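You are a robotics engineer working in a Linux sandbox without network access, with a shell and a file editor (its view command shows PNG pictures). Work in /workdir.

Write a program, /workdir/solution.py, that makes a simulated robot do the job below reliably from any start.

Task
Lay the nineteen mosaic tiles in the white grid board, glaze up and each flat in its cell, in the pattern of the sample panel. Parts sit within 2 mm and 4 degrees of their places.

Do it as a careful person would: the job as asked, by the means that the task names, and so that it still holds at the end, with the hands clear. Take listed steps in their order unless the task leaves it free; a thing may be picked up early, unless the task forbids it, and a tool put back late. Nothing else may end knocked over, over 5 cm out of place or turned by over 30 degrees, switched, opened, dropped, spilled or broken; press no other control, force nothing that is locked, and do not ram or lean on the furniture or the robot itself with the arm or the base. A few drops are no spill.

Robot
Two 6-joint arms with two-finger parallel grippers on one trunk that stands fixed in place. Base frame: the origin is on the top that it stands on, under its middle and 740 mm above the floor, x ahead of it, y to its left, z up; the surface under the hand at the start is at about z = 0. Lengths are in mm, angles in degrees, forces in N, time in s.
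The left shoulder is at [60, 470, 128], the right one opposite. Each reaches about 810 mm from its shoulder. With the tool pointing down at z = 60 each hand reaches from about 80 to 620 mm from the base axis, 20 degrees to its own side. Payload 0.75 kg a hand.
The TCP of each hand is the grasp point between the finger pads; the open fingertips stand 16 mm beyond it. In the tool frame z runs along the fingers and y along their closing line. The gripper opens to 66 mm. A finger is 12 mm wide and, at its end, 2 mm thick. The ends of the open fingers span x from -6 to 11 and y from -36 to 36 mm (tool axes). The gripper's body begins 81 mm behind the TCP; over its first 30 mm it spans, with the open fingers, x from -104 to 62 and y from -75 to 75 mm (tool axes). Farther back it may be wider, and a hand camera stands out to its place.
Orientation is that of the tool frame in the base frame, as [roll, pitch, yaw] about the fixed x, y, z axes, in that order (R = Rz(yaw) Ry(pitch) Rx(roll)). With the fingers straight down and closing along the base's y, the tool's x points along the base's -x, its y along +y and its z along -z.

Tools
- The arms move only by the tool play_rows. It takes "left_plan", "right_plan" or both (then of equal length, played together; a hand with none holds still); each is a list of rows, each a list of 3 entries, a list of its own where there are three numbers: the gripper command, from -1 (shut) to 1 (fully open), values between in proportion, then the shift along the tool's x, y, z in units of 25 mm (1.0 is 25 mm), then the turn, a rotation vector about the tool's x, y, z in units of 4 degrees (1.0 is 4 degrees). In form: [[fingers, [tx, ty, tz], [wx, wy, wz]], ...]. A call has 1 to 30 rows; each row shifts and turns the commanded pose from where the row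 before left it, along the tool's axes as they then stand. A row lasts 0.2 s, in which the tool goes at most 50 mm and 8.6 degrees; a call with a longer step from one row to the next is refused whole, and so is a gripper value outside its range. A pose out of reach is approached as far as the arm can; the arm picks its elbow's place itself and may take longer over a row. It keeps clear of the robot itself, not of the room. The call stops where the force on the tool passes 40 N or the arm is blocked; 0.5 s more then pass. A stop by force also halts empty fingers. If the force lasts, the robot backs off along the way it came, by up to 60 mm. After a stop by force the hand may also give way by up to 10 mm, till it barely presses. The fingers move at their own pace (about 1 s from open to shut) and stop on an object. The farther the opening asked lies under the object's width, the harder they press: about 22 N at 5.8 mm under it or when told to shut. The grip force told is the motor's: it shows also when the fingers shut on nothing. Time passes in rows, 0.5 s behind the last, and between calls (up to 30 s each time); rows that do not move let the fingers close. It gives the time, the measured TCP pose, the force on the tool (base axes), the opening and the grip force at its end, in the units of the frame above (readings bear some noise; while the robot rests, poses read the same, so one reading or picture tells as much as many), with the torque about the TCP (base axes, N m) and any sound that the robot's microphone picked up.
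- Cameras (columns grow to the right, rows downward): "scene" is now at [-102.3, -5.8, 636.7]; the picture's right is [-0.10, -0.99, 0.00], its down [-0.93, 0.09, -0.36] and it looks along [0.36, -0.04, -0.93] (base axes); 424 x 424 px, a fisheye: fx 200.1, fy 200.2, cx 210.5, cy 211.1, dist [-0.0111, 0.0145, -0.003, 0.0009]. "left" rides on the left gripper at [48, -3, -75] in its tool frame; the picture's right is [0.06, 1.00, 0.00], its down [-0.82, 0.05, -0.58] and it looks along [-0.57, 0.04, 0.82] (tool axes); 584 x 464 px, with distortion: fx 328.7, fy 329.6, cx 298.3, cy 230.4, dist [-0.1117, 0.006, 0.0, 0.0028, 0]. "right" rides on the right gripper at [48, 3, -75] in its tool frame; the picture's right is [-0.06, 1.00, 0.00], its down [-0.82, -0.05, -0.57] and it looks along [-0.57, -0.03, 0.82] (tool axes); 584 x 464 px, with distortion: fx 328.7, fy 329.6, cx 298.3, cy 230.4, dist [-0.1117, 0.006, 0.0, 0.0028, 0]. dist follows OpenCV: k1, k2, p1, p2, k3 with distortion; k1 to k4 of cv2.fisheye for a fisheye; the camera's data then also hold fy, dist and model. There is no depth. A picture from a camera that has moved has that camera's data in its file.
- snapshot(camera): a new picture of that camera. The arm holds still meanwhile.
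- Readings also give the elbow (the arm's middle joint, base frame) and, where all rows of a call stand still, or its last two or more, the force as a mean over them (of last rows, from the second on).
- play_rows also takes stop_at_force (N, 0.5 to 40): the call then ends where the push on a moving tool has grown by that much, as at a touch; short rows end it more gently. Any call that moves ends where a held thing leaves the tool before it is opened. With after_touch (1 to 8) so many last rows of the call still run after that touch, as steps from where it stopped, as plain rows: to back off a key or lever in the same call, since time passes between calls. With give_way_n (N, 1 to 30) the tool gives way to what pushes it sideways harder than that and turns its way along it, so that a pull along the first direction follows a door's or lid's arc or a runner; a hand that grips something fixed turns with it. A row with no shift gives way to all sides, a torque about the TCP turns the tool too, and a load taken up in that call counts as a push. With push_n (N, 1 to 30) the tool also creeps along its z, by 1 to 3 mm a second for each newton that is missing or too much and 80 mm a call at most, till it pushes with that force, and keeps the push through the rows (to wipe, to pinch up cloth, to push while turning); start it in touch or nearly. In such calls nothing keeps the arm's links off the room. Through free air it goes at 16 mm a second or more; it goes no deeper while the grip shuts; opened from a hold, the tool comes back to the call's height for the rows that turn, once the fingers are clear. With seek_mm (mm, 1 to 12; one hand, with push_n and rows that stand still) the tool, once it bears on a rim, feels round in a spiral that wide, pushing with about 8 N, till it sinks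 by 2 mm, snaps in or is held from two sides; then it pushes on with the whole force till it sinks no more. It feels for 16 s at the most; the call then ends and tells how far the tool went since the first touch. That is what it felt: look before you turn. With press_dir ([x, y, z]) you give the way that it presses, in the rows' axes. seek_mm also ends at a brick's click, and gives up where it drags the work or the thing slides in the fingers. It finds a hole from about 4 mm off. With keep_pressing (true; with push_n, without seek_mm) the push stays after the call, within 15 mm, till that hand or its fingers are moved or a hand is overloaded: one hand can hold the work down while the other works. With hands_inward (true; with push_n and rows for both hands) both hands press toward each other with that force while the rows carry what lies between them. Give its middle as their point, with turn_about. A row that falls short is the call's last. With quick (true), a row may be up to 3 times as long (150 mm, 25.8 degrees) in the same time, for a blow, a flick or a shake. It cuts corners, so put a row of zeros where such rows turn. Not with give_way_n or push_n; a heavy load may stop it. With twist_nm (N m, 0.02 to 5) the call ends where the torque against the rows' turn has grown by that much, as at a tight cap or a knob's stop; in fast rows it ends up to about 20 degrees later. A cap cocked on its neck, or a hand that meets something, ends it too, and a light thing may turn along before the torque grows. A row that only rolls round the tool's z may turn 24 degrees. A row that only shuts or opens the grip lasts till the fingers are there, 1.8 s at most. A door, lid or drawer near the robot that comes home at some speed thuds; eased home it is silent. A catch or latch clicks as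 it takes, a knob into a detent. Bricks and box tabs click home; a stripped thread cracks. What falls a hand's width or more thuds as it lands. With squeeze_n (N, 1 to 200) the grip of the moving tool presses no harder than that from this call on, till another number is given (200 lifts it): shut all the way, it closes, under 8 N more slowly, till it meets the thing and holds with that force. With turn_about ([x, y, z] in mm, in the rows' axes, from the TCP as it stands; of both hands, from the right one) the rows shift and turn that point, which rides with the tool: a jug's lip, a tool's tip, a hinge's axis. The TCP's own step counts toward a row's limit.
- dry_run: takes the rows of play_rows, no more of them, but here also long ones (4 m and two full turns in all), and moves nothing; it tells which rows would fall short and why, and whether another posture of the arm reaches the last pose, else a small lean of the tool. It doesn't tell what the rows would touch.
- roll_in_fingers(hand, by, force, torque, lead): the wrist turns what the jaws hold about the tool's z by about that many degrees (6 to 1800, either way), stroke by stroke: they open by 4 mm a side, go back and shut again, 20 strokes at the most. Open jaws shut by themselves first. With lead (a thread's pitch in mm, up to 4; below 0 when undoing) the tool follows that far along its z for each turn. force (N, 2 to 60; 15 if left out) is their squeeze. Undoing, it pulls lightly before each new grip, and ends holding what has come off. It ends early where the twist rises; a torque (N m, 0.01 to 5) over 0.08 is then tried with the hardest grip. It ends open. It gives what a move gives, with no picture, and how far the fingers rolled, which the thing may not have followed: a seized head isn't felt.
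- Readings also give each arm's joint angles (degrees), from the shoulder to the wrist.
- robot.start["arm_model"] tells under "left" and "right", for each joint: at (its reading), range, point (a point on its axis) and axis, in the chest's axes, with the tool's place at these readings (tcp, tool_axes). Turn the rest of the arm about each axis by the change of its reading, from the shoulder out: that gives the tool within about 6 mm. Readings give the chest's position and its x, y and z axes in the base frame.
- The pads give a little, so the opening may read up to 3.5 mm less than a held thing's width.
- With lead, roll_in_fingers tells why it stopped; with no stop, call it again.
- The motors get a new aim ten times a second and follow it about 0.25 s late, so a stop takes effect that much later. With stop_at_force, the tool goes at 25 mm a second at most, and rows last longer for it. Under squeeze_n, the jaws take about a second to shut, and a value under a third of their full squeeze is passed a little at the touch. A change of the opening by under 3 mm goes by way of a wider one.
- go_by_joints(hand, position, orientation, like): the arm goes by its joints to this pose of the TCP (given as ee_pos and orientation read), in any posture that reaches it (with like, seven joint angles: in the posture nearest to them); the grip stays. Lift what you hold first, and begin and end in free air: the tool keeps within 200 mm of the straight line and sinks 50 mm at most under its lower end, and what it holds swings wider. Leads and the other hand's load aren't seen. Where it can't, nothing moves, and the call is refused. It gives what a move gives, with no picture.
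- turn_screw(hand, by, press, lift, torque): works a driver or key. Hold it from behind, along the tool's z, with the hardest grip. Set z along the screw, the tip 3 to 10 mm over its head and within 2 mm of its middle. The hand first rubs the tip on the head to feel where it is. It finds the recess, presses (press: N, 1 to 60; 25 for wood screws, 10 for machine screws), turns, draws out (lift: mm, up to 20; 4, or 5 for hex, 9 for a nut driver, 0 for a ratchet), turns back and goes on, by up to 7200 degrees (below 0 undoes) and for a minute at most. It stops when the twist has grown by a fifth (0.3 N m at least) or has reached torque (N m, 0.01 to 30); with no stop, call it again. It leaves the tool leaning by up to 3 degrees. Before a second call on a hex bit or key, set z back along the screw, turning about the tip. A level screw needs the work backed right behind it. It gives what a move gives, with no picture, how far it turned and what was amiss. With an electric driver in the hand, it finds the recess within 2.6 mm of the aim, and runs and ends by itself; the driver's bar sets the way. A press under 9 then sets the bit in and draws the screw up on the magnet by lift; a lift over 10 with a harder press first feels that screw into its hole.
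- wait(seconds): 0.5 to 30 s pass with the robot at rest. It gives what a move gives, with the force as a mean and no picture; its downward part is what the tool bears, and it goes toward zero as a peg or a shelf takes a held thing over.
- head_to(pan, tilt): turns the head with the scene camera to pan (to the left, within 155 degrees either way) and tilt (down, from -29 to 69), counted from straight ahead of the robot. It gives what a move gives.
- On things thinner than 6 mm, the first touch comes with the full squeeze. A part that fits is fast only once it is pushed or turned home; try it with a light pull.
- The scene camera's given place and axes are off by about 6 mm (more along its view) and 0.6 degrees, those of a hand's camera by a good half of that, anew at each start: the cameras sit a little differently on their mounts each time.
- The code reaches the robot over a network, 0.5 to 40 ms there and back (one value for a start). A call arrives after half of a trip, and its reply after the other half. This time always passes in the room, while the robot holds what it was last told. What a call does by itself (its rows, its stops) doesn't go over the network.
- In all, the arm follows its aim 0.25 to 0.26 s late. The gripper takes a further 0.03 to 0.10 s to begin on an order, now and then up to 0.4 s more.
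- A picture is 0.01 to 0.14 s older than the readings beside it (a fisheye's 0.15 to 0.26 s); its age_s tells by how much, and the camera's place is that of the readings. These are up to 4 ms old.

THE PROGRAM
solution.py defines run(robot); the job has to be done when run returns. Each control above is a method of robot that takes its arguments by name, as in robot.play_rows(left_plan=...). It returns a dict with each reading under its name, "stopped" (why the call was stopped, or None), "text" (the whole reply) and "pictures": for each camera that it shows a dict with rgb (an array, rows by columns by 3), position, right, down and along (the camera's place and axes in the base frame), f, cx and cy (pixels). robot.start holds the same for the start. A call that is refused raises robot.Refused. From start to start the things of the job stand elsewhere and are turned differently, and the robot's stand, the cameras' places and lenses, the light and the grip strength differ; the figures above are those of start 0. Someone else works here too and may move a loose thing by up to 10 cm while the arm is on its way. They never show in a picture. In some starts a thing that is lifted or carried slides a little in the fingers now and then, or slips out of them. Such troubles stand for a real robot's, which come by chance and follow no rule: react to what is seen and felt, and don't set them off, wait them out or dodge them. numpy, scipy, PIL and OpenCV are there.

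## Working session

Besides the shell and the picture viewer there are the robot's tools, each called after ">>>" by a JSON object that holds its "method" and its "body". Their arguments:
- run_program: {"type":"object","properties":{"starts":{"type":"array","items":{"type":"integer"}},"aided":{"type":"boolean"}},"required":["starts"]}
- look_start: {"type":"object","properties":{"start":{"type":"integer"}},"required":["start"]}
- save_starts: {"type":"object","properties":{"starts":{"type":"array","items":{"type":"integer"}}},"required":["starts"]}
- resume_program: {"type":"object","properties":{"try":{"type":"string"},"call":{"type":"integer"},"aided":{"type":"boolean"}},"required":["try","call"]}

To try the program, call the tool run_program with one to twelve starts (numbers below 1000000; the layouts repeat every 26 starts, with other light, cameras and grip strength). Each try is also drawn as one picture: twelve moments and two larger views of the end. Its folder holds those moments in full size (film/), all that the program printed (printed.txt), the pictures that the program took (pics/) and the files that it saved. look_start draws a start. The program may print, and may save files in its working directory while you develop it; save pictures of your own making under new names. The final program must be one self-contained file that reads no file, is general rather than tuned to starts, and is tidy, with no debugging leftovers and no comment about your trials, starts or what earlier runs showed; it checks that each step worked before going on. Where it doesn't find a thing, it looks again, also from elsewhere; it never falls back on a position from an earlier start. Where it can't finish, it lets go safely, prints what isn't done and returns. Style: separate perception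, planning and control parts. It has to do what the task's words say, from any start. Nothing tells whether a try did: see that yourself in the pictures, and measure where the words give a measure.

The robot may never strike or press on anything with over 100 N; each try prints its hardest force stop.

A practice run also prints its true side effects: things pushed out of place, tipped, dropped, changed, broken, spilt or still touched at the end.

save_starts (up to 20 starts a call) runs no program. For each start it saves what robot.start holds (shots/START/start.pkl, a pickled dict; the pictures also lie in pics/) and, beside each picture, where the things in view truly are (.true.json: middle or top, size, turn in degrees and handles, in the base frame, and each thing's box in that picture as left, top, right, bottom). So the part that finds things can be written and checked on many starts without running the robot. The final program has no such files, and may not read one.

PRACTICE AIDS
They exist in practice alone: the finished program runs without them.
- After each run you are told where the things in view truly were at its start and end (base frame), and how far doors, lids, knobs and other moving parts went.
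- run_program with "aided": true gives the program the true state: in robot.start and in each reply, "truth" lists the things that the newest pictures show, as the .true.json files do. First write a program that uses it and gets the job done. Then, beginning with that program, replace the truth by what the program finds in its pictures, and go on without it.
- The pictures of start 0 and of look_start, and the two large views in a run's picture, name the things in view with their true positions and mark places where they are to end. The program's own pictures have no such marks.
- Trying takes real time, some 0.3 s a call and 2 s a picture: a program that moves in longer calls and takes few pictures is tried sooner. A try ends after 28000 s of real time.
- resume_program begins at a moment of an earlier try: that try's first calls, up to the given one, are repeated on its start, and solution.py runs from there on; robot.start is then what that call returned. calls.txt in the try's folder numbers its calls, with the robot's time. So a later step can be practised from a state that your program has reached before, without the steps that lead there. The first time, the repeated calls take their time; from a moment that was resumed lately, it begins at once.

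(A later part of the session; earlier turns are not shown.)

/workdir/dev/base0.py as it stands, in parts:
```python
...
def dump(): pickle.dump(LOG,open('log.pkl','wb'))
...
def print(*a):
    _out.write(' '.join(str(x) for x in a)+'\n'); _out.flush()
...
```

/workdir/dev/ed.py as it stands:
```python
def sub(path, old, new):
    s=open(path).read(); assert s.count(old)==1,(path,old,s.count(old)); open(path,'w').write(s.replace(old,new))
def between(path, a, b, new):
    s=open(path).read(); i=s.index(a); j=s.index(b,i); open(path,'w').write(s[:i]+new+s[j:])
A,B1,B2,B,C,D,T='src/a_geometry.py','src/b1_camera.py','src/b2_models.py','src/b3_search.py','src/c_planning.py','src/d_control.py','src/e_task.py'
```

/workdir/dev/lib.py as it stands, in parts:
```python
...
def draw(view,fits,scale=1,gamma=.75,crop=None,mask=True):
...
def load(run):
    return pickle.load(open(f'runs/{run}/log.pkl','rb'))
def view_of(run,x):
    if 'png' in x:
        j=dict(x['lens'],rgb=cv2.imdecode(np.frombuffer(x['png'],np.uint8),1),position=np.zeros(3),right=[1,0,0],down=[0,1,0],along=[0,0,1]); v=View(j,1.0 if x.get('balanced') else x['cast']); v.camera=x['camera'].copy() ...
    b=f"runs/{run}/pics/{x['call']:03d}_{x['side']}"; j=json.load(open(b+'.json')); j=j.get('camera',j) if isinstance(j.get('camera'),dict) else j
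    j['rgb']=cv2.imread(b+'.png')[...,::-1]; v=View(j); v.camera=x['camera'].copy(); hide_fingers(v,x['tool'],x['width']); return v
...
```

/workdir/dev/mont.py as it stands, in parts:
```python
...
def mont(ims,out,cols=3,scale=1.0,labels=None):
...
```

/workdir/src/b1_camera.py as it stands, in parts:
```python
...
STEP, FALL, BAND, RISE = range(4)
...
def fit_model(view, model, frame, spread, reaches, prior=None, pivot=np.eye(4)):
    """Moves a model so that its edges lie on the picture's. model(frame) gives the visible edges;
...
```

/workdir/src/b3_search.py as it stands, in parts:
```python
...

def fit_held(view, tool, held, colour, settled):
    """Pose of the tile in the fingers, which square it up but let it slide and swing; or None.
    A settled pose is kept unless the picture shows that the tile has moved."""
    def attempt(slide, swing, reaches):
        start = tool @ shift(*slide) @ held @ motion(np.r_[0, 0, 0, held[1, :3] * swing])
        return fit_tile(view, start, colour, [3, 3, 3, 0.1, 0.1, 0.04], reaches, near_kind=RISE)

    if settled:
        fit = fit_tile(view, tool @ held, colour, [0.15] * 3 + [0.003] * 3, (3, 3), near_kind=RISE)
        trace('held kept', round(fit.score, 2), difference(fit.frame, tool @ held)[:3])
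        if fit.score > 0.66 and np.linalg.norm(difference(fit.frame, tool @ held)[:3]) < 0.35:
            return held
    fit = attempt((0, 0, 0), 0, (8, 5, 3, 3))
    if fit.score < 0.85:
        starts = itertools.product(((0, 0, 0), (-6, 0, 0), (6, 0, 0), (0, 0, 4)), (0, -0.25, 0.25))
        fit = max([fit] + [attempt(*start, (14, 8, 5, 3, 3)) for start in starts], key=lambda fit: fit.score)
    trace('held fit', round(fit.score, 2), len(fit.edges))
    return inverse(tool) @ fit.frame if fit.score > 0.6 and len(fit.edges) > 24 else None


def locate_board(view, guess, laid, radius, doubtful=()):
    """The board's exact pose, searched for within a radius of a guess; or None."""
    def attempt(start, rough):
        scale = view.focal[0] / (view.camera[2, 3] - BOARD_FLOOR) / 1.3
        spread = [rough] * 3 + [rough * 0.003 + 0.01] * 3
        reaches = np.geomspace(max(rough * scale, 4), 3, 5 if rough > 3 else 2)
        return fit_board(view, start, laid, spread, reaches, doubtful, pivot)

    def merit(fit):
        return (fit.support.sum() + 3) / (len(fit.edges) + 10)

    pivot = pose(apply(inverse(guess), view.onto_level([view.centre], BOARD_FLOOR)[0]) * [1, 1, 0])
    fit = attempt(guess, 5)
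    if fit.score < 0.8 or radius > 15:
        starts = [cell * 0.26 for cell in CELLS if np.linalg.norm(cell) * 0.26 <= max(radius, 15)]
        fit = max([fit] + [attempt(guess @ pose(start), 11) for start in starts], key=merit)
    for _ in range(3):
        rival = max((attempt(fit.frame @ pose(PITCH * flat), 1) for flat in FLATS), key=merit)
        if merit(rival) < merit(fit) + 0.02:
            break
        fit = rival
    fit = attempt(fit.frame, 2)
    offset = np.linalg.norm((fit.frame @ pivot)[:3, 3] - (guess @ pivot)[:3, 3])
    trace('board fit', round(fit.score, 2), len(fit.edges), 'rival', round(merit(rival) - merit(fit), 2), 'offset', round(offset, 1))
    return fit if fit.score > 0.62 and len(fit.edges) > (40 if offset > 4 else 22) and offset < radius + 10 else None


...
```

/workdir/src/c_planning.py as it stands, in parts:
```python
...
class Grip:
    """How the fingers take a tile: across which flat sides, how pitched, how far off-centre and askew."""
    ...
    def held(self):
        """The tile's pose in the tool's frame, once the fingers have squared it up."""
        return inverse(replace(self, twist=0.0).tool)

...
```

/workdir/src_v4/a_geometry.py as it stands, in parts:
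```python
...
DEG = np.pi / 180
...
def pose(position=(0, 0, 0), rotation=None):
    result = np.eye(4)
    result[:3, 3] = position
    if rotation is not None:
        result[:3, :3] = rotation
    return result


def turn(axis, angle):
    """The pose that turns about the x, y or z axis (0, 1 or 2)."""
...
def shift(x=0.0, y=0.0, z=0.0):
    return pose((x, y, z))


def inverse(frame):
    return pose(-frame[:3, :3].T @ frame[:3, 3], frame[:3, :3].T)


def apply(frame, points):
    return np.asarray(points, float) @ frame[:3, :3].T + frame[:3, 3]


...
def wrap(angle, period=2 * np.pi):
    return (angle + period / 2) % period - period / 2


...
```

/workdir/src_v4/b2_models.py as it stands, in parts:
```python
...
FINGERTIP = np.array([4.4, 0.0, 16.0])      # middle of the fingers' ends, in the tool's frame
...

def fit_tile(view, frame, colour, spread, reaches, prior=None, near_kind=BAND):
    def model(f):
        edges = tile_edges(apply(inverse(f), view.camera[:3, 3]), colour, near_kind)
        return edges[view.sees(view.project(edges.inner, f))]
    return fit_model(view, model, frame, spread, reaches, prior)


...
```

```bash
cd /workdir; grep -m2 MOVE runs/013_start0/out.txt; sed -i 's/\.\*grip (-?\\d+)/.*(?:grip|pitch) (-?\\d+)/' dev/t56.py; python3 dev/t56.py 'runs/01[36]' | cut -c1-150
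```

```text
[52] MOVE 0 left green [560.9 405.2   4.8] tilt 1 pitch 0 cell 18 cost -1.0
[82] MOVE 1 left blue [268.6 512.7  15.1] tilt 0 pitch 0 cell 17 cost -1.2
485
x [-6.   -2.93 -0.9  -0.1   0.7   4.33  6.8 ]
y [-3.4  -2.28 -0.8   0.1   0.8   2.52  6.9 ]
z [-9.5  -8.63 -7.96 -6.8  -5.4  -2.6  -0.1 ]
pitch [-6.6  -3.62 -1.46 -0.4   1.1   7.42 33.3 ]
roll [-4.9  -3.83 -1.4   0.    1.3   3.22 12.3 ]
yaw [-8.5  -3.14 -0.4   0.    0.4   0.9   8.6 ]
score [0.72 0.78 0.88 0.98 0.99 1.   1.  ]
359 842
Counter({'white': 188, 'blue': 119, 'green': 48, 'orange': 4})
013_start0 119 blue 0.91 [ 0.2 -0.3 -7.6 -0.   0.4  0. ] [ 0.   0.  -0.4  1.9 -3.4 -0.6]
013_start0 122 blue 0.8 [ 0.2 -0.3 -8.   1.9 -3.  -0.6] [-0.6  1.3 -2.1 -4.7 -2.5 -1.1]
013_start0 179 white 0.75 [-0.2  1.2 -6.5  0.9 -0.9  0. ] [ 0.1 -0.1 -0.1 -4.  -1.4 -0.5]
013_start0 236 green 0.97 [ 0.2 -0.5 -6.3 18.3  1.3 -0. ] [-0.1  0.   0.2  1.2 -2.5 -0.2]
013_start0 305 white 0.77 [-0.5  0.2 -5.9 -0.2  1.  -0.2] [-0.1  0.   1.3  2.6 -2.  -0.1]
013_start0 491 white 0.83 [-0.7 -0.6 -6.5 -1.1 -1.3 -0.1] [ 1.1 -0.5  0.3  2.9  2.2  0.2]
013_start0 498 white 0.8 [ 0.4 -1.1 -6.2  1.8  0.9  0.1] [-0.7  0.5 -0.8 -4.1 -2.  -0.4]
013_start0 523 white 0.83 [ 0.3  0.5 -6.6  7.1  1.4  0.3] [ 0.  -1.1 -0.7  3.7 -0.6 -0.3]
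013_start0 594 white 0.89 [ 1.5  0.8 -5.8 -9.5 -1.6 -0.6] [-2.6 -0.3 -2.9 -2.8  2.5  1.2]
013_start0 601 white 0.86 [ -1.1   0.5  -8.7 -12.3   0.9   0.6] [-1.2  0.7 -0.2  0.7  2.4  0.5]
013_start0 608 white 0.89 [ -2.3   1.2  -8.9 -11.6   3.3   1.1] [ 3.1 -0.7  1.8 -0.2 -4.8 -1.8]
013_start0 1180 green 0.93 [-0.9 -0.3 -7.6 -0.2 -0.3  0.1] [ 0.1  0.1 -0.5  0.4  2.2  0.8]
013_start11 109 blue 0.93 [ 0.2  0.5 -7.3 -0.8 -0.4  0. ] [ 0.   0.  -0.3  1.3 -3.4 -0.6]
013_start11 266 white 0.84 [-0.5  0.2 -5.4 -0.7  0.2 -0. ] [-0.1  0.1  1.5  2.  -1.8 -0.4]
013_start11 379 blue 0.9 [-0.1 -0.3 -6.7 -0.  -1.1 -0.5] [ 0.6  1.2 -1.7  0.1  1.6  0. ]
013_start11 386 blue 0.88 [ 0.5  0.9 -8.4  0.1  0.5 -0.5] [-0.6  2.7 -3.3 -4.  -4.  -0.5]
013_start11 393 blue 0.94 [ -0.1   3.6 -11.7  -3.9  -3.5  -1. ] [ 0.4  0.7 -0.5  4.2  0.6 -0.1]
013_start11 400 blue 0.88 [  0.3   4.3 -12.2   0.3  -2.9  -1.1] [ 0.7  1.3 -1.5 -0.4  2.5  0.3]
013_start11 407 blue 0.95 [  1.    5.6 -13.7  -0.1  -0.4  -0.8] [-0.9 -5.4  5.5 -2.1 -1.7  0.3]
013_start11 473 white 0.82 [ -1.5   0.9  -6.3 -10.7   0.8  -0.1] [ 0.5 -0.4 -1.5 -1.4 -0.1 -0.3]
013_start11 503 white 0.78 [-0.1  1.6 -6.2 20.2 -1.5 -0.3] [ 0.6 -0.2 -1.7 -5.1  0.  -0.3]
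013_start11 556 white 0.79 [ 0.2  1.2 -8.3 16.2  0.3 -0.3] [ 0.2  0.3  1.2  2.  -0.7 -0.2]
013_start11 602 green 0.83 [ 1.3  0.9 -7.  -0.5  0.6 -0.1] [ 1.8 -0.5 -2.2 -1.8  2.3  0.5]
013_start11 609 green 0.94 [ 3.1  0.4 -9.2 -2.3  2.9  0.4] [ 1.   1.3 -1.2  3.9 -2.8 -0.2]
013_start11 636 white 0.87 [-0.8  2.  -6.1 16.4 -4.6 -0.8] [ 0.7 -0.1 -1.6  2.3  2.8  0.5]
013_start11 736 blue 0.89 [-0.4  0.4 -8.2  8.8  4.6  0.8] [ 0.  -0.1  0.   0.5  2.4  0. ]
013_start12 113 blue 0.91 [-0.  -0.2 -5.3 -1.3 -0.4 -0.2] [ 0.   0.  -0.3  0.3 -2.6 -0.6]
013_start12 250 white 0.77 [ 0.1 -0.2 -6.3 -1.9  1.   0.6] [ 0.  -0.1  0.1 -1.7 -2.9 -1. ]
013_start12 322 green 0.88 [-0.  -0.3 -6.9  0.2 -0.8 -0.4] [ 0.6  0.7 -0.8  1.4  0.8  1.2]
013_start12 357 white 0.76 [ 0.1  0.6 -4.   3.4 -4.9 -0.6] [-0.3 -0.6 -0.2  6.   2.8 -0.1]
013_start12 383 white 0.77 [-0.6  0.2 -6.5 -0.1  1.9  0.4] [-0.1 -0.1  0.7 -0.9 -2.4 -0.4]
013_start12 559 white 0.89 [ 1.  -0.1 -5.3  9.  -1.8  0.3] [ 0.2 -0.9 -0.7  0.2  2.3  0.1]
013_start12 639 white 0.89 [-0.1  0.7 -6.4 12.  -0.6 -0.1] [ 0.1 -0.9 -0.9 -0.5  0.9 -0.1]
013_start13 70 green 0.98 [ 1.1  1.  -6.   0.3  3.   0.3] [ 0.2  0.1  0.6 -0.7 -2.7 -0.5]
013_start13 101 blue 0.94 [ 0.5 -0.6 -5.9 -1.2  0.6  0.2] [ 0.1  0.  -0.2  1.4 -2.8 -0.6]
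013_start13 153 green 0.94 [ 0.3  0.3 -2.2 11.3  0.1  0.1] [-0.4  0.4  0.5  4.4 -3.3 -0.6]
013_start13 216 white 0.8 [-1.  -0.  -4.9  0.9  1.1  0.1] [-0.1  0.1 -0.1 -1.4 -2.2 -0.2]
013_start13 226 white 0.79 [-1.1  0.1 -5.  -0.5 -1.1 -0.1] [ 0.  -1.4 -0.2  1.1  2.6  0.5]
013_start13 233 white 0.79 [-1.1 -1.3 -5.2  0.6  1.5  0.4] [ 0.9 -0.9 -2.5 -4.3  2.2  0.6]
013_start13 247 white 0.76 [-0.2 -2.2 -7.7 -3.7  3.7  1. ] [ 1.2 -0.8 -2.3 -3.1  2.2  1. ]
013_start13 251 white 0.61 [  1.   -3.  -10.   -6.8   5.9   2. ] [-2.1  2.8  6.6 12.5 -5.6 -0.7]
013_start13 255 white 0.74 [-1.1 -0.2 -3.4  5.7  0.3  1.3] [ 0.2  0.3 -2.1 -7.9 -1.6 -1.7]
013_start13 322 white 0.81 [ 1.6  0.4 -7.   1.6 -0.3 -0.3] [0.  0.5 2.8 7.  0.4 1.3]
013_start13 324 white 0.86 [ 1.6  0.9 -4.2  8.6  0.1  1. ] [-0.2  0.  -0.7 -4.1 -0.7 -0.7]
013_start13 356 white 0.92 [-1.3 -1.9 -4.3 35.5  2.8  1.2] [  1.1   0.6  -0.9 -11.2  -4.2  -0.8]
013_start13 358 white 0.75 [-0.2 -1.3 -5.2 24.3 -1.4  0.4] [ 0.   0.   2.4 -9.9 -3.8 -0.5]
013_start13 493 blue 0.98 [ 3.  -1.3 -5.  -6.5  1.9  0.8] [-0.5  0.2 -1.1 -2.1 -2.3 -0.6]
013_start13 648 green 0.94 [-0.9 -0.2 -6.3  0.6 -0.3 -0.3] [ 1.3 -0.3 -2.3 -1.8  0.9  0.5]
013_start13 742 blue 0.9 [-0.5  0.7 -7.7  0.4 -0.8  0. ] [ 0.4 -0.1 -1.7  2.7  2.1  0.4]
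013_start13 771 blue 0.97 [-0.1  0.6 -9.4  3.1  1.3  0.4] [-0.4  0.   1.7 -2.6 -2.  -0.4]
013_start13 795 blue 0.94 [ -0.1  -0.1  -7.9 -10.9  -1.4  -0.4] [-0.2 -0.1  0.   1.2  2.1  0.6]
013_start2 203 white 0.93 [ 0.3 -1.4 -7.2 -1.3 -0.1 -0. ] [-0.2 -0.1  4.  -1.  -0.7 -0.1]
013_start2 211 white 0.78 [ 0.1 -1.5 -3.2 -2.3 -0.8 -0.1] [-1.4  2.1 -3.8 -6.5 -4.  -1.1]
013_start2 214 white 0.9 [-1.3  0.6 -7.  -8.8 -4.8 -1.2] [ 1.5 -2.   3.4  5.3  4.   1. ]
013_start2 258 white 0.8 [-0.3 -0.4 -6.4 -1.7 -0.9 -0.6] [ 0.8  1.4 -2.3 -3.8 -3.9 -0.9]
013_start2 265 white 0.77 [ 0.5  1.  -8.7 -5.5 -4.8 -1.5] [ 3.6  1.2 -2.5 15.9 -5.7  0.7]
013_start2 268 white 0.9 [  4.1   2.2 -11.2  10.4 -10.5  -0.8] [ -4.4  -2.5   4.9 -11.8   8.3  -0.1]
013_start2 579 green 0.93 [ 0.2  0.1 -6.3 18.6  1.8 -0.4] [ 0.1 -0.1 -0.4 -0.7 -2.3 -0.4]
013_start2 665 white 0.73 [ 0.3  0.1 -7.8 -0.   2.8  0.1] [ 0.9  0.4  0.8  7.8  2.3 -0.4]
013_start2 668 white 0.7 [ 1.2  0.5 -7.   7.8  5.1 -0.3] [-1.  -0.2 -1.5 -9.9 -2.4  0.2]
013_start2 674 white 0.76 [ 0.3  0.3 -8.3 -1.1  2.4 -0. ] [ 0.3  0.7 -1.4 -2.7 -0.2  0. ]
013_start2 688 white 0.77 [ 0.6  1.  -9.7 -3.8  2.2  0. ] [-0.3 -0.7  1.7  4.5 -0.9 -0.4]
013_start2 720 orange 0.98 [ 0.   0.1 -6.3 21.   0.  -0.4] [ 0.1  0.3 -1.5  1.3  0.6  0.1]
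013_start2 854 blue 0.87 [-0.3  0.4 -5.8 -0.1  1.3 -0. ] [-0.3 -0.6  0.4  9.7  6.1 -0.2]
013_start2 856 blue 0.95 [-0.6 -0.2 -5.4  9.6  7.4 -0.2] [ 0.2  0.6 -0.2 -9.4 -5.8  0.4]
013_start2 934 white 0.89 [ 0.2 -0.1 -6.8 19.   1.4 -0.3] [ 0.6  0.6  5.  10.1 -2.1  0.4]
013_start2 969 blue 0.92 [ 0.3 -0.1 -6.4 17.9 -0.8  0.2] [ 0.1  0.2  2.9  1.9 -1.7 -0.4]
013_start2 1025 green 0.97 [-0.5  0.7 -5.2  9.8 -1.2 -0.4] [ 1.6  0.1 -2.1  1.   3.2  0.1]
013_start20 154 blue 0.93 [-0.4  0.6 -9.5 21.9  0.6 -0.4] [ 1.   0.3 -2.5 -2.1  5.4  0.5]
013_start20 211 blue 0.9 [  0.7   1.  -12.2  19.1   7.1   0.1] [-0.3 -0.3  0.4  3.4 -2.9 -0.4]
013_start20 290 white 0.78 [-0.1  0.  -4.8 -3.2 -0.4 -0. ] [-3.   1.4 -2.9  3.4 -2.5 -0.6]
013_start20 294 white 0.87 [-3.1  1.4 -7.7  0.2 -2.9 -0.6] [ 3.  -1.4  3.  -3.2  1.9  0.4]
013_start20 405 blue 0.98 [ 0.   1.  -7.1 -0.1  0.2 -0. ] [-0.   0.1  2.7 -1.3  0.3  0.6]
013_start20 647 blue 0.9 [-0.8  0.5 -6.5 -0.2 -0.2  0.7] [ 0.3 -1.3 -1.8 -1.8  1.4  0.3]
013_start20 690 blue 0.96 [-0.5 -0.8 -8.3 -2.   1.2  1. ] [-0.3  1.3  1.8  1.7 -1.2 -0.3]
013_start20 820 blue 0.92 [  0.1  -0.1  -8.3 -11.6  -0.9   0.3] [-0.3  0.2  5.9  1.5  2.8  1. ]
013_start20 944 blue 0.88 [-0.4  0.3 -4.2  8.7  0.   0.2] [ 0.1 -0.5 -0.4 -2.2 -3.8 -0.6]
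013_start4 188 blue 0.92 [-0.2 -0.1 -7.3 19.8  1.2 -0.3] [-0.1  0.  -0.5 -0.8 -3.7 -0.6]
013_start4 235 white 0.89 [-0.  -0.3 -6.4  0.3  1.2  0.1] [-0.1  0.   0.  -1.3 -2.1 -0.4]
013_start4 252 white 0.78 [-0.1 -0.3 -6.4 -1.  -0.9 -0.3] [ 0.7  1.6 -2.7 -5.1 -4.8 -1.1]
013_start4 256 white 0.88 [ 0.6  1.3 -9.1 -6.1 -5.7 -1.4] [-0.7 -1.6  2.5  4.1  4.5  1. ]
013_start4 260 white 0.78 [-0.1 -0.3 -6.6 -2.  -1.2 -0.4] [ 0.6  1.4 -2.1 -3.1 -4.  -0.8]
013_start4 267 white 0.85 [ 0.5  1.1 -8.7 -5.1 -5.2 -1.2] [-0.6 -1.2  2.6  5.8  2.8  0.6]
013_start4 389 green 0.9 [-0.2  0.4 -6.8 -0.8  1.3 -0.1] [ 0.8  1.4 -2.4 -3.2  3.5  1. ]
013_start4 417 white 0.68 [ 1.2 -1.  -7.1  2.2  1.9 -0.1] [ 0.   0.5  0.5  3.6 -2.3  0.1]
013_start4 565 blue 0.89 [ 0.2  0.2 -6.8 -0.2 -0.6  0.1] [-0.9 -1.  -2.1 -2.6  0.4 -0.1]
013_start4 606 white 0.78 [-0.2 -0.3 -6.5  0.5  0.8  0.1] [ 0.4 -0.5 -1.3 -2.6  0.8  0.1]
013_start4 634 white 0.72 [ 0.2 -0.8 -7.8 -2.1  1.6  0.2] [-0.1 -0.6  1.8 10.4  2.7 -0.3]
013_start4 638 white 0.68 [ 0.1 -1.4 -6.   8.3  4.3 -0.1] [ -0.1   1.1  -1.2 -10.1  -3.1   0.1]
013_start4 651 white 0.71 [-0.2 -0.3 -6.5  0.2  0.9  0.2] [-0.1  0.6  1.6  4.  -2.  -0.7]
013_start4 713 white 0.97 [-0.3 -0.7 -7.3  0.7 -0.8 -0.1] [ 0.2  0.9 -1.5 -0.4 -0.4 -0.5]
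013_start4 771 blue 0.92 [-0.2  0.2 -7.4 18.8  0.3  0. ] [ 0.  -0.3 -0.1 -0.5 -2.6 -0.3]
013_start4 837 green 0.96 [ 0.4 -0.4 -7.3 19.8  0.1 -0. ] [-0.3  0.   4.2  2.2  1.3 -0.1]
013_start5 152 green 0.9 [ 0.8  0.6 -6.3 -0.2  0.9 -0.1] [ 0.2  0.   0.7 -1.5 -2.4 -0.3]
013_start5 379 blue 0.92 [ 0.  -0.5 -8.6  1.3 -0.3 -0.2] [ 0.8  1.1 -1.8 -1.4  2.3  0.6]
013_start5 400 blue 0.94 [  0.8   0.6 -10.4  -0.1   2.    0.4] [ 0.   2.1 -2.1  2.5  1.   0.3]
013_start5 407 blue 0.89 [  0.8   2.7 -12.5   2.4   3.    0.7] [-0.8 -2.7  1.9 -5.8 -2.3 -0.4]
013_start5 414 blue 0.89 [  0.    0.  -10.6  -3.4   0.7   0.3] [ 0.2  0.6 -1.  -0.3  2.9  0.6]
013_start5 429 blue 0.91 [  0.2   0.6 -11.6  -3.7   3.6   0.9] [-0.2 -1.1  2.9  4.6 -3.8 -1. ]
013_start5 556 white 0.82 [ 0.3  0.1 -4.8 -0.7  0.6  0. ] [ 1.1 -0.6  1.3  5.9  2.1  0.3]
013_start5 561 white 0.79 [ 1.4 -0.5 -3.5  5.2  2.7  0.3] [-1.   0.5 -1.2 -5.6 -1.7 -0.2]
013_start5 569 white 0.84 [ 0.4  0.  -4.7 -0.4  1.   0.1] [ 2.1  1.8 -1.4  8.3 -2.3  0.1]
013_start5 571 white 0.88 [ 2.5  1.8 -6.1  7.9 -1.3  0.2] [-2.2 -1.8  1.5 -7.9  1.7 -0.2]
013_start5 600 green 0.85 [-0.1 -0.9 -6.1  0.7 -1.4 -0.1] [ 1.4  1.3 -1.9  0.   2.9  0.9]
013_start5 611 green 0.95 [ 1.3  0.4 -8.   0.7  1.5  0.8] [-0.7  1.2 -1.2  1.6 -0.7  0.1]
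013_start5 618 green 0.89 [ 0.6  1.6 -9.2  2.3  0.8  0.9] [-0.1  2.3 -3.1 -4.  -2.  -0.4]
013_start5 632 green 0.88 [  0.5   3.9 -12.3  -1.7  -1.2   0.5] [ 0.6  0.4 -0.9  6.4  4.2  0.7]
013_start5 638 green 0.81 [  1.1   4.3 -13.2   4.7   3.    1.2] [-1.  -4.6  4.5 -8.4 -5.2 -1.1]
013_start5 642 green 0.94 [ 0.1 -0.3 -8.7 -3.7 -2.2  0.1] [-0.2 -0.4  2.2  6.3  0.5 -0.2]
013_start5 847 green 0.89 [ 0.1  0.5 -7.5  0.1  1.5  0.5] [ 0.3 -1.3 -2.4 -2.9  2.5  0.2]
013_start5 857 green 0.94 [ -0.6  -0.8 -10.   -4.6   5.4   1.5] [ 0.7  1.3  2.3  4.1 -3.5 -0.9]
013_start5 879 green 0.87 [ 0.1  0.5 -7.7 -0.5  1.9  0.6] [-0.7 -1.3 -2.2 -3.1  3.9  0.8]
013_start5 882 green 0.94 [-0.6 -0.8 -9.9 -3.6  5.8  1.4] [ 0.7  1.3  2.2  3.2 -3.9 -0.8]
013_start6 97 blue 0.92 [-0.3 -0.3 -7.2 -0.3  0.8  0. ] [ 0.   0.  -0.2  0.9 -2.1 -0.5]
013_start6 238 white 0.83 [-0.1 -0.1 -5.5 -1.3 -1.3 -0.4] [ 0.2 -1.3  1.2  6.1  1.9  0.2]
013_start6 245 white 0.79 [ 0.1 -1.4 -4.3  4.8  0.6 -0.2] [-0.7  1.2  2.   1.4 -1.4  0. ]
013_start6 248 white 0.82 [-0.6 -0.2 -2.3  6.2 -0.8 -0.2] [ 0.6 -0.1 -3.4 -8.1  0.  -0.7]
013_start6 371 blue 0.93 [ 0.1  0.  -7.5 -8.8 -1.2 -0.4] [-0.4 -1.2 -1.7 -0.9  3.6  1.2]
013_start6 375 blue 0.98 [-0.3 -1.2 -9.2 -9.7  2.4  0.8] [ 0.3  0.8  1.1 -0.2 -3.7 -1.4]
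013_start6 413 orange 0.93 [ -0.1   2.1  -6.5 -20.5  -2.1  -1.1] [ 0.2 -0.8 -1.  -0.2  1.   0.8]
013_start6 474 white 0.91 [-0.1  0.6 -6.6 17.2  1.7 -0. ] [-0.5 -0.3 -0.9 -4.5 -1.4 -0.6]
013_start6 730 blue 0.9 [-0.5  0.  -5.9 -8.1  1.1  0.4] [-1.7  2.1 -3.2 -3.4  4.8  1.7]
013_start6 735 blue 0.95 [ -2.2   2.1  -9.1 -11.5   5.9   2.1] [ 1.5 -2.   2.9  2.5 -4.4 -1.3]
013_start7 125 blue 0.85 [-0.4 -0.1 -7.2  1.1 -1.9 -0.4] [ 0.3  0.  -0.3  3.4 -3.2  0.3]
013_start7 350 white 0.85 [-0.4 -1.  -4.3  6.4 -3.7 -0.4] [ 0.6  0.2 -2.3 -8.2  3.3  0. ]
013_start7 366 white 0.83 [ 0.4 -0.8 -5.7  0.9 -0.9 -0.5] [ 0.9  0.5 -0.2  0.2  2.9  0.6]
013_start7 380 white 0.79 [ 1.3 -0.3 -5.9  1.1  2.   0.1] [-1.4 -0.5  2.6  7.2 -3.4  0.2]
013_start7 383 white 0.82 [-0.1 -0.8 -3.3  8.3 -1.4  0.3] [ 0.3  0.  -3.  -9.   1.3 -0.6]
013_start7 389 white 0.82 [ 0.4 -0.8 -6.1 -0.4 -0.6 -0.6] [-0.1 -0.1  1.   3.3 -0.4  0.4]
013_start7 412 white 0.82 [-0.6  0.1 -7.5 -1.2 -0.5 -0.1] [-0.1  0.2  5.8 -1.2 -2.4 -0.8]
013_start7 446 blue 0.95 [  0.5   0.6  -7.7 -10.5   1.3   0. ] [ 0.3 -0.1  2.2  0.4 -2.8 -0.6]
013_start7 522 blue 0.99 [-0.4  0.  -7.4 -0.9 -0.1  0.1] [ 0.  -0.   2.4  0.4  0.4 -0.1]
013_start7 668 green 0.91 [-0.   0.2 -8.4 -0.6 -0.4 -0.3] [ 0.7 -1.4 -2.5 -2.1  2.2  0.8]
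013_start8 526 white 0.88 [-0.6  0.5 -5.8 -0.3 -1.2 -0.2] [ 0.1 -0.2 -0.7 -0.6  2.2  0.7]
013_start8 582 white 0.87 [ 0.4  0.2 -6.3  9.8 -2.5  0.3] [ 0.2 -0.7 -0.8 -1.5  3.6  0. ]
013_start8 655 green 0.91 [ 0.   0.1 -7.  -0.7 -0.5  0.2] [ 0.9  1.  -1.7 -1.2  0.8  0.3]
013_start8 687 blue 0.92 [-0.2  0.2 -7.2 -0.9  0.6 -0. ] [ 0.   0.  -0.3  1.1  2.4  0.6]
013_start8 762 green 0.97 [-2.4  1.4 -7.  19.6 -1.1 -0.3] [-0.4  0.1  0.3  0.2  2.5  0. ]
013_start9 228 green 0.99 [-1.1 -0.5 -8.3 -0.7  0.3  0. ] [ 0.  -0.1  5.3 -1.6 -0.1  0. ]
013_start9 284 white 0.84 [-0.8 -0.7 -6.1 -0.3  0.7  0.2] [-0.2  0.1  4.8 -1.1 -2.8 -0.6]
013_start9 430 white 0.85 [-0.2 -0.  -5.3 -0.  -0.8  0.2] [ 0.   0.  -0.3 -3.3 -1.2 -0.5]
013_start9 577 blue 0.95 [ -1.7  -0.8  -7.5 -10.3   0.1  -0.2] [-0.1 -0.1  5.4 -3.  -1.5 -0.3]
013_start9 639 white 0.86 [-0.2 -1.  -3.7 26.8 -2.   0. ] [ 0.2  1.  -3.2 -3.7  1.1  0.1]
013_start9 752 white 0.85 [ 0.   0.3 -6.7 11.1 -2.5 -0.1] [ 1.2 -1.1 -2.4  1.2  2.3 -0.1]
013_start9 783 blue 0.94 [ 0.2 -0.5 -5.9 18.7  1.6 -0.5] [ 0.2 -1.2  3.2  0.  -3.1  0.3]
```

```bash
cd /workdir; cat > dev/t57.py <<'E'
exec(open('dev/lib.py').read())
import re
# cache the carry sequences of run 013
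seqs=[]
for run in sorted(glob.glob('runs/013_start*')):
    run=run[5:]; L=load(run); moves=[(int(m[1]),m[2],int(m[3])) for l in open(f'runs/{run}/out.txt') if (m:=re.match(r'\[(\d+)\] MOVE \d+ \w+ (\w+).*pitch (-?\d+)',l))]
    by={}
    for x in L['looks']:
        if 'held' in x: by.setdefault([m for m in moves if m[0]<=x['call']][-1],[]).append({k:v for k,v in x.items() if k in('call','png','lens','balanced','camera','tool','width','held')})
    for m,xs in by.items(): seqs.append((run,m[1],m[2],xs))
pickle.dump(seqs,open('dev/carry.pkl','wb')); print(len(seqs),sum(len(s[3]) for s in seqs))
E
python3 dev/t57.py
python3 - <<'E'
exec(open('dev/ed.py').read())
sub(B2,'def fit_tile(view, frame, colour, spread, reaches, prior=None, near_kind=BAND):','def fit_tile(view, frame, colour, spread, reaches, near_kind=BAND, pivot=np.eye(4)):')
sub(B2,'return fit_model(view, model, frame, spread, reaches, prior)','return fit_model(view, model, frame, spread, reaches, pivot=pivot)')
between(B,'def fit_held','def locate_board','''def fit_held(view, tool, held, colour, fresh):
    """Pose of the tile in the fingers, or None. The fingers square it up but let it slide and swing;
    once seen, it is taken to have moved only as far as the picture clearly shows."""
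    pivot = turn(2, np.arctan2(-held[1, 0], held[1, 1]))

    def attempt(start, spread, reaches):
        frame = tool @ held @ pivot @ start @ inverse(pivot)
        return fit_tile(view, frame, colour, np.multiply(spread, [1, 1, 1, DEG, DEG, DEG]), reaches, RISE, pivot)

    def best(fits):
        return max(fits, key=lambda fit: fit.score)

    fit = kept = attempt(np.eye(4), [0.03] * 6, (3,))
    if not fresh and kept.score < 0.8:
        slid = best(attempt(shift(z=z), [0.1, 0.05, 3, 0.1, 0.3, 0.1], (6, 4, 3)) for z in (0, -3, -6, 3))
        fit = slid if slid.score > kept.score + 0.2 else kept
    if fresh or fit.score < 0.6:
        spread = [0.5, 0.15, 0.7, 0.3, 1.0, 0.3]
        free = attempt(np.eye(4), spread, (8, 5, 3, 3))
        if free.score < 0.85:
            starts = itertools.product(((0, 0, 0), (-6, 0, 0), (6, 0, 0), (0, 0, -4)), (0, -0.25, 0.25, -0.5, 0.5))
            wild = best(attempt(pose(slide) @ turn(1, swing), spread, (12, 8, 5, 3, 3)) for slide, swing in starts)
            free = wild if wild.score > free.score + 0.08 else free
        fit = free if fresh or free.score > fit.score + 0.25 else fit
    trace('held fit', round(kept.score, 2), round(fit.score, 2), len(fit.edges))
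    if fit.score < (0.6 if fresh else 0.42) or len(fit.edges) < 24:
        return None
    return held if fit is kept else inverse(tool) @ fit.frame


''')
E
cat > dev/t58.py <<'E'
exec(open('dev/lib.py').read())
np.set_printoptions(precision=1)
S=pickle.load(open('dev/carry.pkl','rb')); last=[None]
def trace(*a): last[0]=a
def desc(h):
    pv=turn(2,np.arctan2(-h[1,0],h[1,1])); p=apply(inverse(h@pv),FINGERTIP)
    return np.r_[p,np.arctan2(h[0,2],-h[2,2])/DEG,h[1,2]/DEG,wrap(np.arctan2(h[1,1],h[1,0]),60*DEG)/DEG]
F=[];K=[];ch=0
for run,col,pitch,xs in S:
    h=Grip(0,pitch*DEG).held
    for i,x in enumerate(xs):
        v=view_of(run,x); n=fit_held(v,x['tool'],h,col,i==0)
        if n is None: print('NONE',run[9:],x['call'],col,i,last[0][1:]); continue
        if i==0: F.append(np.r_[desc(n)-[0,0,0,pitch,0,0],last[0][2],col=='white'])
        else:
            K.append((last[0][1],col=='white'))
            if n is not h:
                ch+=1
                if len(sys.argv)>1: print(run[9:],x['call'],col[0],i,*last[0][1:3],(desc(n)-desc(h))[[0,2,3]])
        h=n
F=np.array(F);K=np.array(K)
np.set_printoptions(precision=2)
for w in (0,1):
    for i,n in enumerate('x y z pitch roll yaw score'.split()): print(w,n,np.percentile(F[F[:,7]==w,i],[0,2,10,50,90,98,100]))
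    print('kept',np.histogram(K[K[:,1]==w,0],np.arange(11)/10+.001)[0])
print(ch,len(K))
E
time python3 dev/t58.py v
```

```text
253 1108
NONE 0 521 white 0 (0.44, 0.52, 30)
0 523 w 1 0.55 0.8 [ 0.6 -0.5 -0.3]
0 560 g 2 0.68 0.93 [ 0.   0.5 -0.1]
0 1188 g 2 0.5 0.73 [ 0.1 -1.  -0. ]
0 1194 g 3 0.51 0.8 [-0.9  4.5 14.2]
11 144 g 1 0.67 0.9 [-0.2 -0.4  0.1]
11 235 w 1 0.58 0.79 [-0.   1.1  0. ]
11 379 b 3 0.34 0.7 [ 0.6 -1.2  0.6]
11 505 w 2 0.58 0.78 [ 0.1 -1.2 -0.1]
11 636 w 1 0.43 0.83 [ 0.9 -1.   0. ]
11 741 b 2 0.47 0.76 [ 0.1 -2.2 -0.2]
12 357 w 1 0.42 0.7 [ 0.1 -2.4 -0.1]
12 559 w 1 0.49 0.81 [ 0.5 -0.3 -0.3]
12 647 w 2 0.56 0.87 [ 0.3 -0.5  0.1]
13 78 g 2 0.5 0.71 [-0.   0.8 -0. ]
13 322 w 1 0.22 0.69 [ 0.1  1.5 -0. ]
13 356 w 3 0.59 0.85 [ 0.4  0.1 -0. ]
13 728 b 3 0.55 0.8 [ 0.1 -1.2 -0.1]
13 771 b 9 0.6 0.95 [-0.   1.1  0. ]
2 71 g 1 0.73 0.96 [-0.1  0.9  0. ]
2 152 g 2 0.5 0.77 [ 0.4  0.5 -0.7]
NONE 2 169 blue 0 (0.26, 0.41, 30)
NONE 2 177 blue 2 (0.42, 0.42, 31)
NONE 2 184 blue 3 (0.41, 0.41, 31)
2 203 w 1 0.2 0.91 [-0.   4.2 -0. ]
2 720 o 2 0.7 0.94 [-0.  -1.1  0. ]
2 934 w 1 0.3 0.8 [-0.1  4.7  0.2]
2 969 b 1 0.15 0.89 [-0.   2.9  0.1]
20 154 b 1 0.27 0.57 [-0.  -5.7  0. ]
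20 165 b 3 0.51 0.83 [ 0.8 -1.  -0.1]
20 405 b 1 0.37 0.95 [-0.  3. -0.]
20 820 b 1 0.13 0.82 [0.1 6.3 0. ]
4 713 w 5 0.6 0.92 [ 0.7 -1.   0.3]
4 837 g 1 0.06 0.86 [-0.2  4.   0.3]
5 393 b 4 0.47 0.72 [ 0.3 -1.   0.2]
5 421 b 8 0.47 0.84 [ 0.7 -0.7  0.3]
5 429 b 9 0.49 0.89 [-0.7  1.   0.1]
5 625 g 6 0.62 0.85 [ 0.1 -1.2 -0.1]
5 652 g 11 0.48 0.9 [ 0.9 -1.1  0.4]
5 666 g 13 0.66 0.9 [-0.1 -2.6  0.1]
5 847 g 2 0.55 0.89 [ 1.  -1.1  0.1]
5 857 g 4 0.48 0.92 [-0.8  0.7  0.2]
6 371 b 2 0.43 0.72 [ 0.4 -0.8  1. ]
6 419 o 2 0.61 0.88 [-0.   0.6 -0.2]
6 482 w 2 0.58 0.86 [ 0.4 -0.5  0.6]
NONE 6 700 blue 1 (0.38, 0.38, 34)
7 412 w 1 0.06 0.74 [ 0.   5.5 -0.1]
7 446 b 1 0.06 0.9 [0.1 2.7 0. ]
7 522 b 1 0.36 0.99 [-0.   2.2 -0. ]
8 340 w 2 0.63 0.84 [ 0.   0.9 -0. ]
8 762 g 1 0.6 0.84 [-0.3  0.3  0.3]
9 179 b 1 0.61 0.81 [-0.  -1.6  0. ]
9 228 g 1 0.18 0.95 [ 0.1  5.9 -0.1]
9 284 w 1 0.17 0.79 [-0.   4.6 -0. ]
9 532 o 2 0.71 0.93 [-0.   0.5  0.1]
9 577 b 1 0.12 0.71 [-0.1  6.2 -0.1]
9 783 b 1 0.25 0.81 [ 0.2  5.8 -0.2]
0 x [-3.12 -1.88 -1.19 -0.34  0.67  1.6   5.18]
0 y [-0.23 -0.21 -0.15  0.01  0.14  0.18  0.19]
0 z [-8.53 -8.2  -7.7  -6.96 -5.82 -3.29 -1.53]
0 pitch [-1.87 -1.1  -0.81 -0.19  0.39  1.3  29.02]
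0 roll [-0.19 -0.17 -0.12 -0.    0.1   0.14  0.19]
0 yaw [-0.19 -0.15 -0.07 -0.01  0.09  0.12  0.21]
0 score [0.61 0.7  0.89 0.97 0.98 0.99 0.99]
kept [  2   4   2   3  15  45  87 121 166 128]
1 x [-2.84 -1.76 -1.33 -0.45  0.36  1.16  1.45]
1 y [-0.17 -0.16 -0.12 -0.05  0.13  0.19  0.21]
1 z [-8.53 -7.9  -7.37 -6.66 -5.69 -4.96 -2.02]
1 pitch [-1.82 -1.55 -0.93 -0.24  0.39  0.6   1.62]
1 roll [-0.15 -0.13 -0.1  -0.02  0.1   0.12  0.13]
1 yaw [-0.1  -0.08 -0.05  0.01  0.07  0.09  0.1 ]
1 score [0.65 0.69 0.76 0.86 0.93 0.95 0.97]
kept [ 1  2  2  0  8 47 87 66 62  4]
52 852
real	1m54.575s
user	1m53.531s
sys	0m0.813s
```

```bash
cd /workdir; cat > dev/t59.py <<'E'
exec(open('dev/lib.py').read())
S=pickle.load(open('dev/carry.pkl','rb')); ims=[];labs=[]
want={('0',521),('2',169),('6',700),('0',1194),('20',154),('12',357),('5',666),('11',741)}
for run,col,pitch,xs in S:
    if not any((run[9:],x['call']) in want for x in xs): continue
    h=Grip(0,pitch*DEG).held
    for i,x in enumerate(xs):
        v=view_of(run,x); n=fit_held(v,x['tool'],h,col,i==0); h=h if n is None else n
        if (run[9:],x['call']) in want:
            f=fit_tile(v,x['tool']@h,col,[.01]*3+[1e-4]*3,(3,),RISE); ims.append(draw(v,[f],1.5,crop=(160,20,440,290),mask=False)); labs.append(f"{run[9:]}:{x['call']} {n is not None} p{pitch} w{x['width']}")
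mont(ims,'v/a.png',4,1,labs)
E
rm -f v/a.png; python3 dev/t59.py
```

```text
(no output)
```

View /workdir/v/a.png

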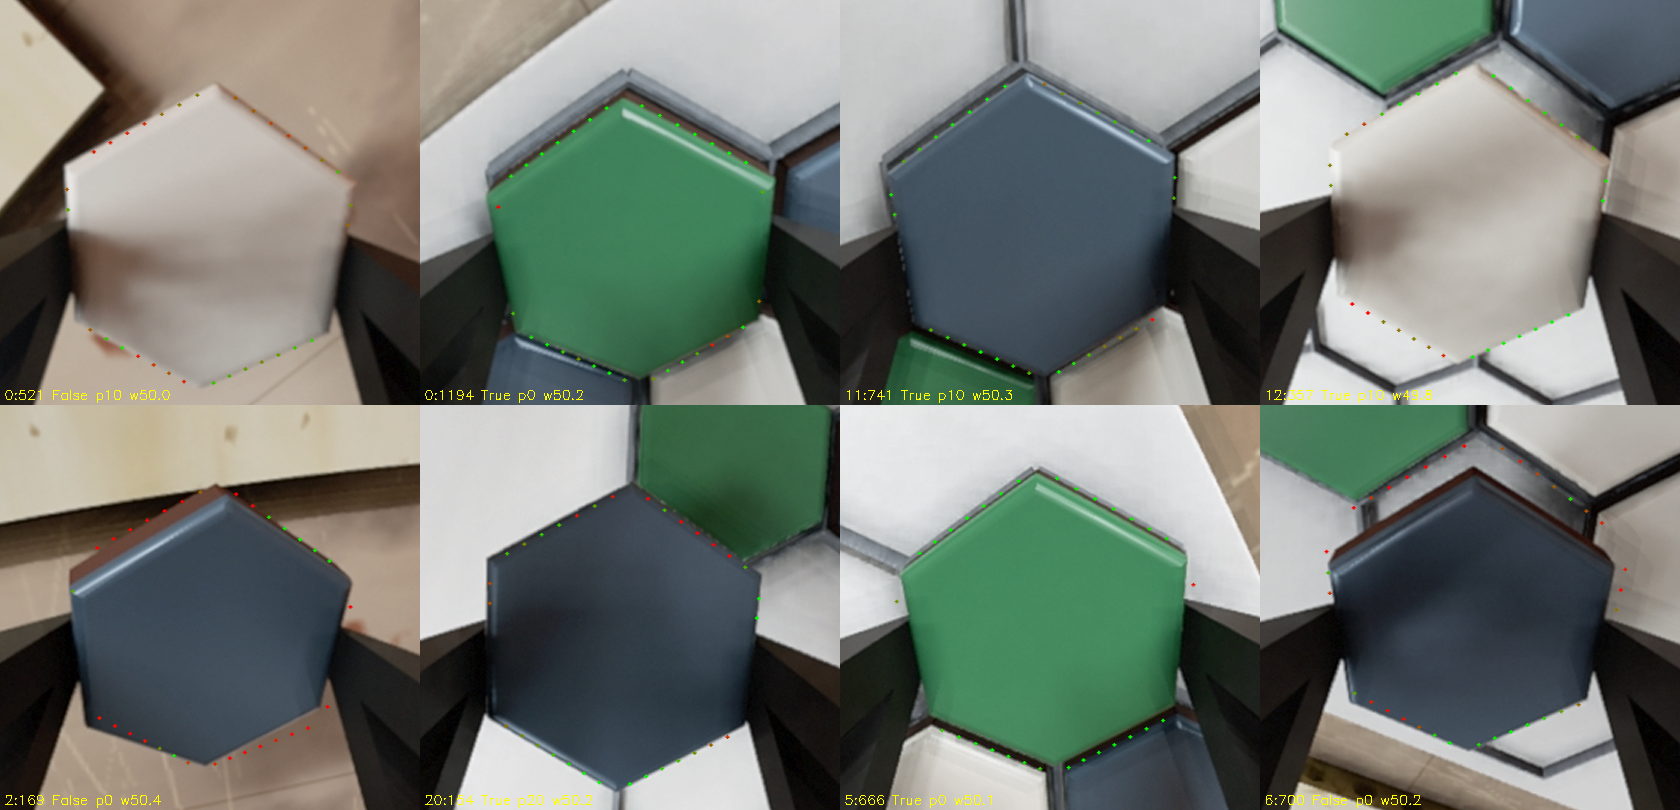

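```bash
cd /workdir; python3 - <<'E'
exec(open('dev/ed.py').read())
between(B,'    fit = kept = attempt(np.eye(4), [0.03]','def locate_board','''    fit = kept = attempt(np.eye(4), [0.5, 0.15, 0.7, 0.3, 1.0, 0.3] if fresh else [0.03] * 6, (8, 5, 3, 3) if fresh else (3,))
    slid = [shift(z=z) for z in (0, -3, -6, 3)], [0.1, 0.05, 3, 0.1, 0.3, 0.1], (6, 4, 3)
    swung = ([pose(slide) @ turn(1, swing) for slide in ((0, 0, 0), (-6, 0, 0), (6, 0, 0), (0, 0, -4))
              for swing in (0, -0.25, 0.25, -0.5, 0.5)], [3, 3, 3, 6, 6, 2.3], (14, 8, 5, 3, 3))
    for starts, spread, reaches in (slid, swung):
        if fit.score < (0.75 if fresh else 0.5):
            rival = max((attempt(start, spread, reaches) for start in starts), key=lambda fit: fit.score)
            fit = rival if rival.score > fit.score + (0.14 if fresh else 0.25) else fit
    trace('held fit', round(kept.score, 2), round(fit.score, 2), len(fit.edges))
    if fit.score < (0.58 if fresh else 0.4) or len(fit.edges) < 24:
        return None
    return held if fit is kept and not fresh else inverse(tool) @ fit.frame


''')
sub(B,'''    def best(fits):
        return max(fits, key=lambda fit: fit.score)

''','')
E
sed -i 's/^        if i==0: F.append/        if i==0 and last[0][1]!=last[0][2]: print("first",run[9:],x["call"],col[0],*last[0][1:3],desc(n)-[0,0,0,pitch,0,0])\n&/' dev/t58.py; time python3 dev/t58.py v | grep -v "^[01] [xyzpry]"
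```

```text
first 0 391 o 0.7 0.96 [-1.5 -0.  -6.1 -0.  -2.9 -1.3]
first 0 521 w 0.52 0.76 [ 0.1  0.6 -6.3 -2.7 -0.8  0.2]
0 523 w 1 0.45 0.83 [ 0.5 -1.1  2.8]
0 594 w 3 0.45 0.91 [ 2.1 -1.8 -2. ]
11 148 g 2 0.47 0.78 [-0.2 -0.7  0.1]
11 243 w 2 0.44 0.77 [ 4.2 -1.8 11.4]
11 379 b 3 0.34 0.9 [ 1.1 -1.7  2.1]
first 11 633 w 0.45 0.72 [-2.  -0.9 -6.6 -5.2 -4.5 -0.9]
11 636 w 1 0.4 0.87 [ 0.1 -1.1  3.7]
first 11 734 b 0.73 0.99 [ 0.4  0.4 -8.2 -1.2  4.7  0.8]
first 11 765 g 0.21 0.98 [-3.2  0.2 -6.9  0.3 -0.4 -0.7]
12 357 w 1 0.49 0.77 [ 1.   2.9 11.2]
12 559 w 1 0.49 0.89 [ 0.6 -0.3  0.1]
first 12 637 w 0.67 0.86 [-0.4  0.6 -6.2  2.5 -0.4 -0.1]
12 647 w 2 0.42 0.89 [ 0.6 -1.5 -1.6]
13 78 g 2 0.5 0.92 [ 0.8 -1.  -3.2]
first 13 150 g 0.49 0.79 [ 0.  -0.  -2.1 -0.  -0.   0. ]
13 322 w 1 0.22 0.69 [ 0.1  1.5 -0. ]
13 358 w 4 0.46 0.75 [ 0.7  3.  -4.1]
2 74 g 2 0.49 0.75 [ 0.   0.8 -0.1]
first 2 145 g 0.63 0.98 [ 1.1 -0.4 -6.1 -3.4 -4.9  0.4]
first 2 169 b 0.3 0.73 [ 0.2  0.4 -7.6 -4.7 12.4  0.3]
2 203 w 1 0.2 0.91 [-0.   4.2 -0. ]
2 934 w 1 0.3 0.8 [-0.1  4.7  0.2]
2 969 b 1 0.15 0.89 [-0.   2.9  0.1]
first 2 1023 g 0.67 0.99 [ 1.2  0.2 -7.2  0.9  1.4 -0.2]
first 20 151 b 0.6 0.98 [  1.1   0.4 -12.1  -0.1   3.7  -0.2]
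20 383 w 2 0.48 0.82 [ 1.4 -2.3 -5.2]
20 405 b 1 0.37 0.95 [-0.  3. -0.]
first 20 426 b 0.5 0.92 [-0.   0.  -0.9  0.1  0.  -0. ]
20 820 b 1 0.13 0.82 [0.1 6.3 0. ]
4 425 w 2 0.49 0.78 [ 0.  -0.2  2. ]
first 4 798 g 0.58 0.97 [ 2.1  0.2 -8.1 -3.7  0.4  0.9]
4 837 g 1 0.06 0.86 [-0.2  4.   0.3]
5 379 b 2 0.48 0.94 [ 2.3 -3.6 -3.1]
5 386 b 3 0.48 0.93 [ 0.9 -0.7  2.4]
5 431 b 10 0.43 0.95 [-3.   3.8  1.2]
5 652 g 11 0.2 0.94 [ 1.1 -1.5  4.4]
6 371 b 2 0.43 0.93 [ 1.6 -2.3 -0.5]
first 6 698 b 0.42 0.92 [-0.5 -0.2 -2.6 -4.7  3.2 -2.2]
6 730 b 2 0.5 0.9 [ 2.5 -2.8 -1.6]
7 412 w 1 0.06 0.74 [ 0.   5.5 -0.1]
7 446 b 1 0.06 0.9 [0.1 2.7 0. ]
7 522 b 1 0.36 0.99 [-0.   2.2 -0. ]
first 7 790 b 0.48 0.98 [-0.5 -0.3 -3.6 36.3  0.2  0.2]
first 7 809 b 0.46 0.97 [-1.4 -0.3 -4.7 29.6 -0.1 -0.3]
first 7 829 b 0.41 0.95 [-0.5 -0.2 -5.4 24.8 -1.3  0.2]
first 8 759 g 0.52 0.95 [-2.8  0.  -7.  -0.3 -1.1 -0.3]
first 9 112 b 0.53 0.92 [-0.1 -0.  -2.   0.1 -0.  -0. ]
9 228 g 1 0.18 0.95 [ 0.1  5.9 -0.1]
9 284 w 1 0.17 0.79 [-0.   4.6 -0. ]
9 577 b 1 0.12 0.71 [-0.1  6.2 -0.1]
first 9 622 w 0.72 0.88 [-2.   0.4 -5.3  1.1  0.3  0.2]
9 783 b 1 0.25 0.81 [ 0.2  5.8 -0.2]
0 score [0.73 0.82 0.9  0.97 0.99 0.99 0.99]
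kept [  2   5   1   3  11  44  90 119 167 134]
1 score [0.71 0.73 0.76 0.86 0.93 0.95 0.97]
kept [ 1  2  2  1 10 48 92 68 50  5]
34 855
real	0m55.407s
user	0m45.811s
sys	0m8.456s
```

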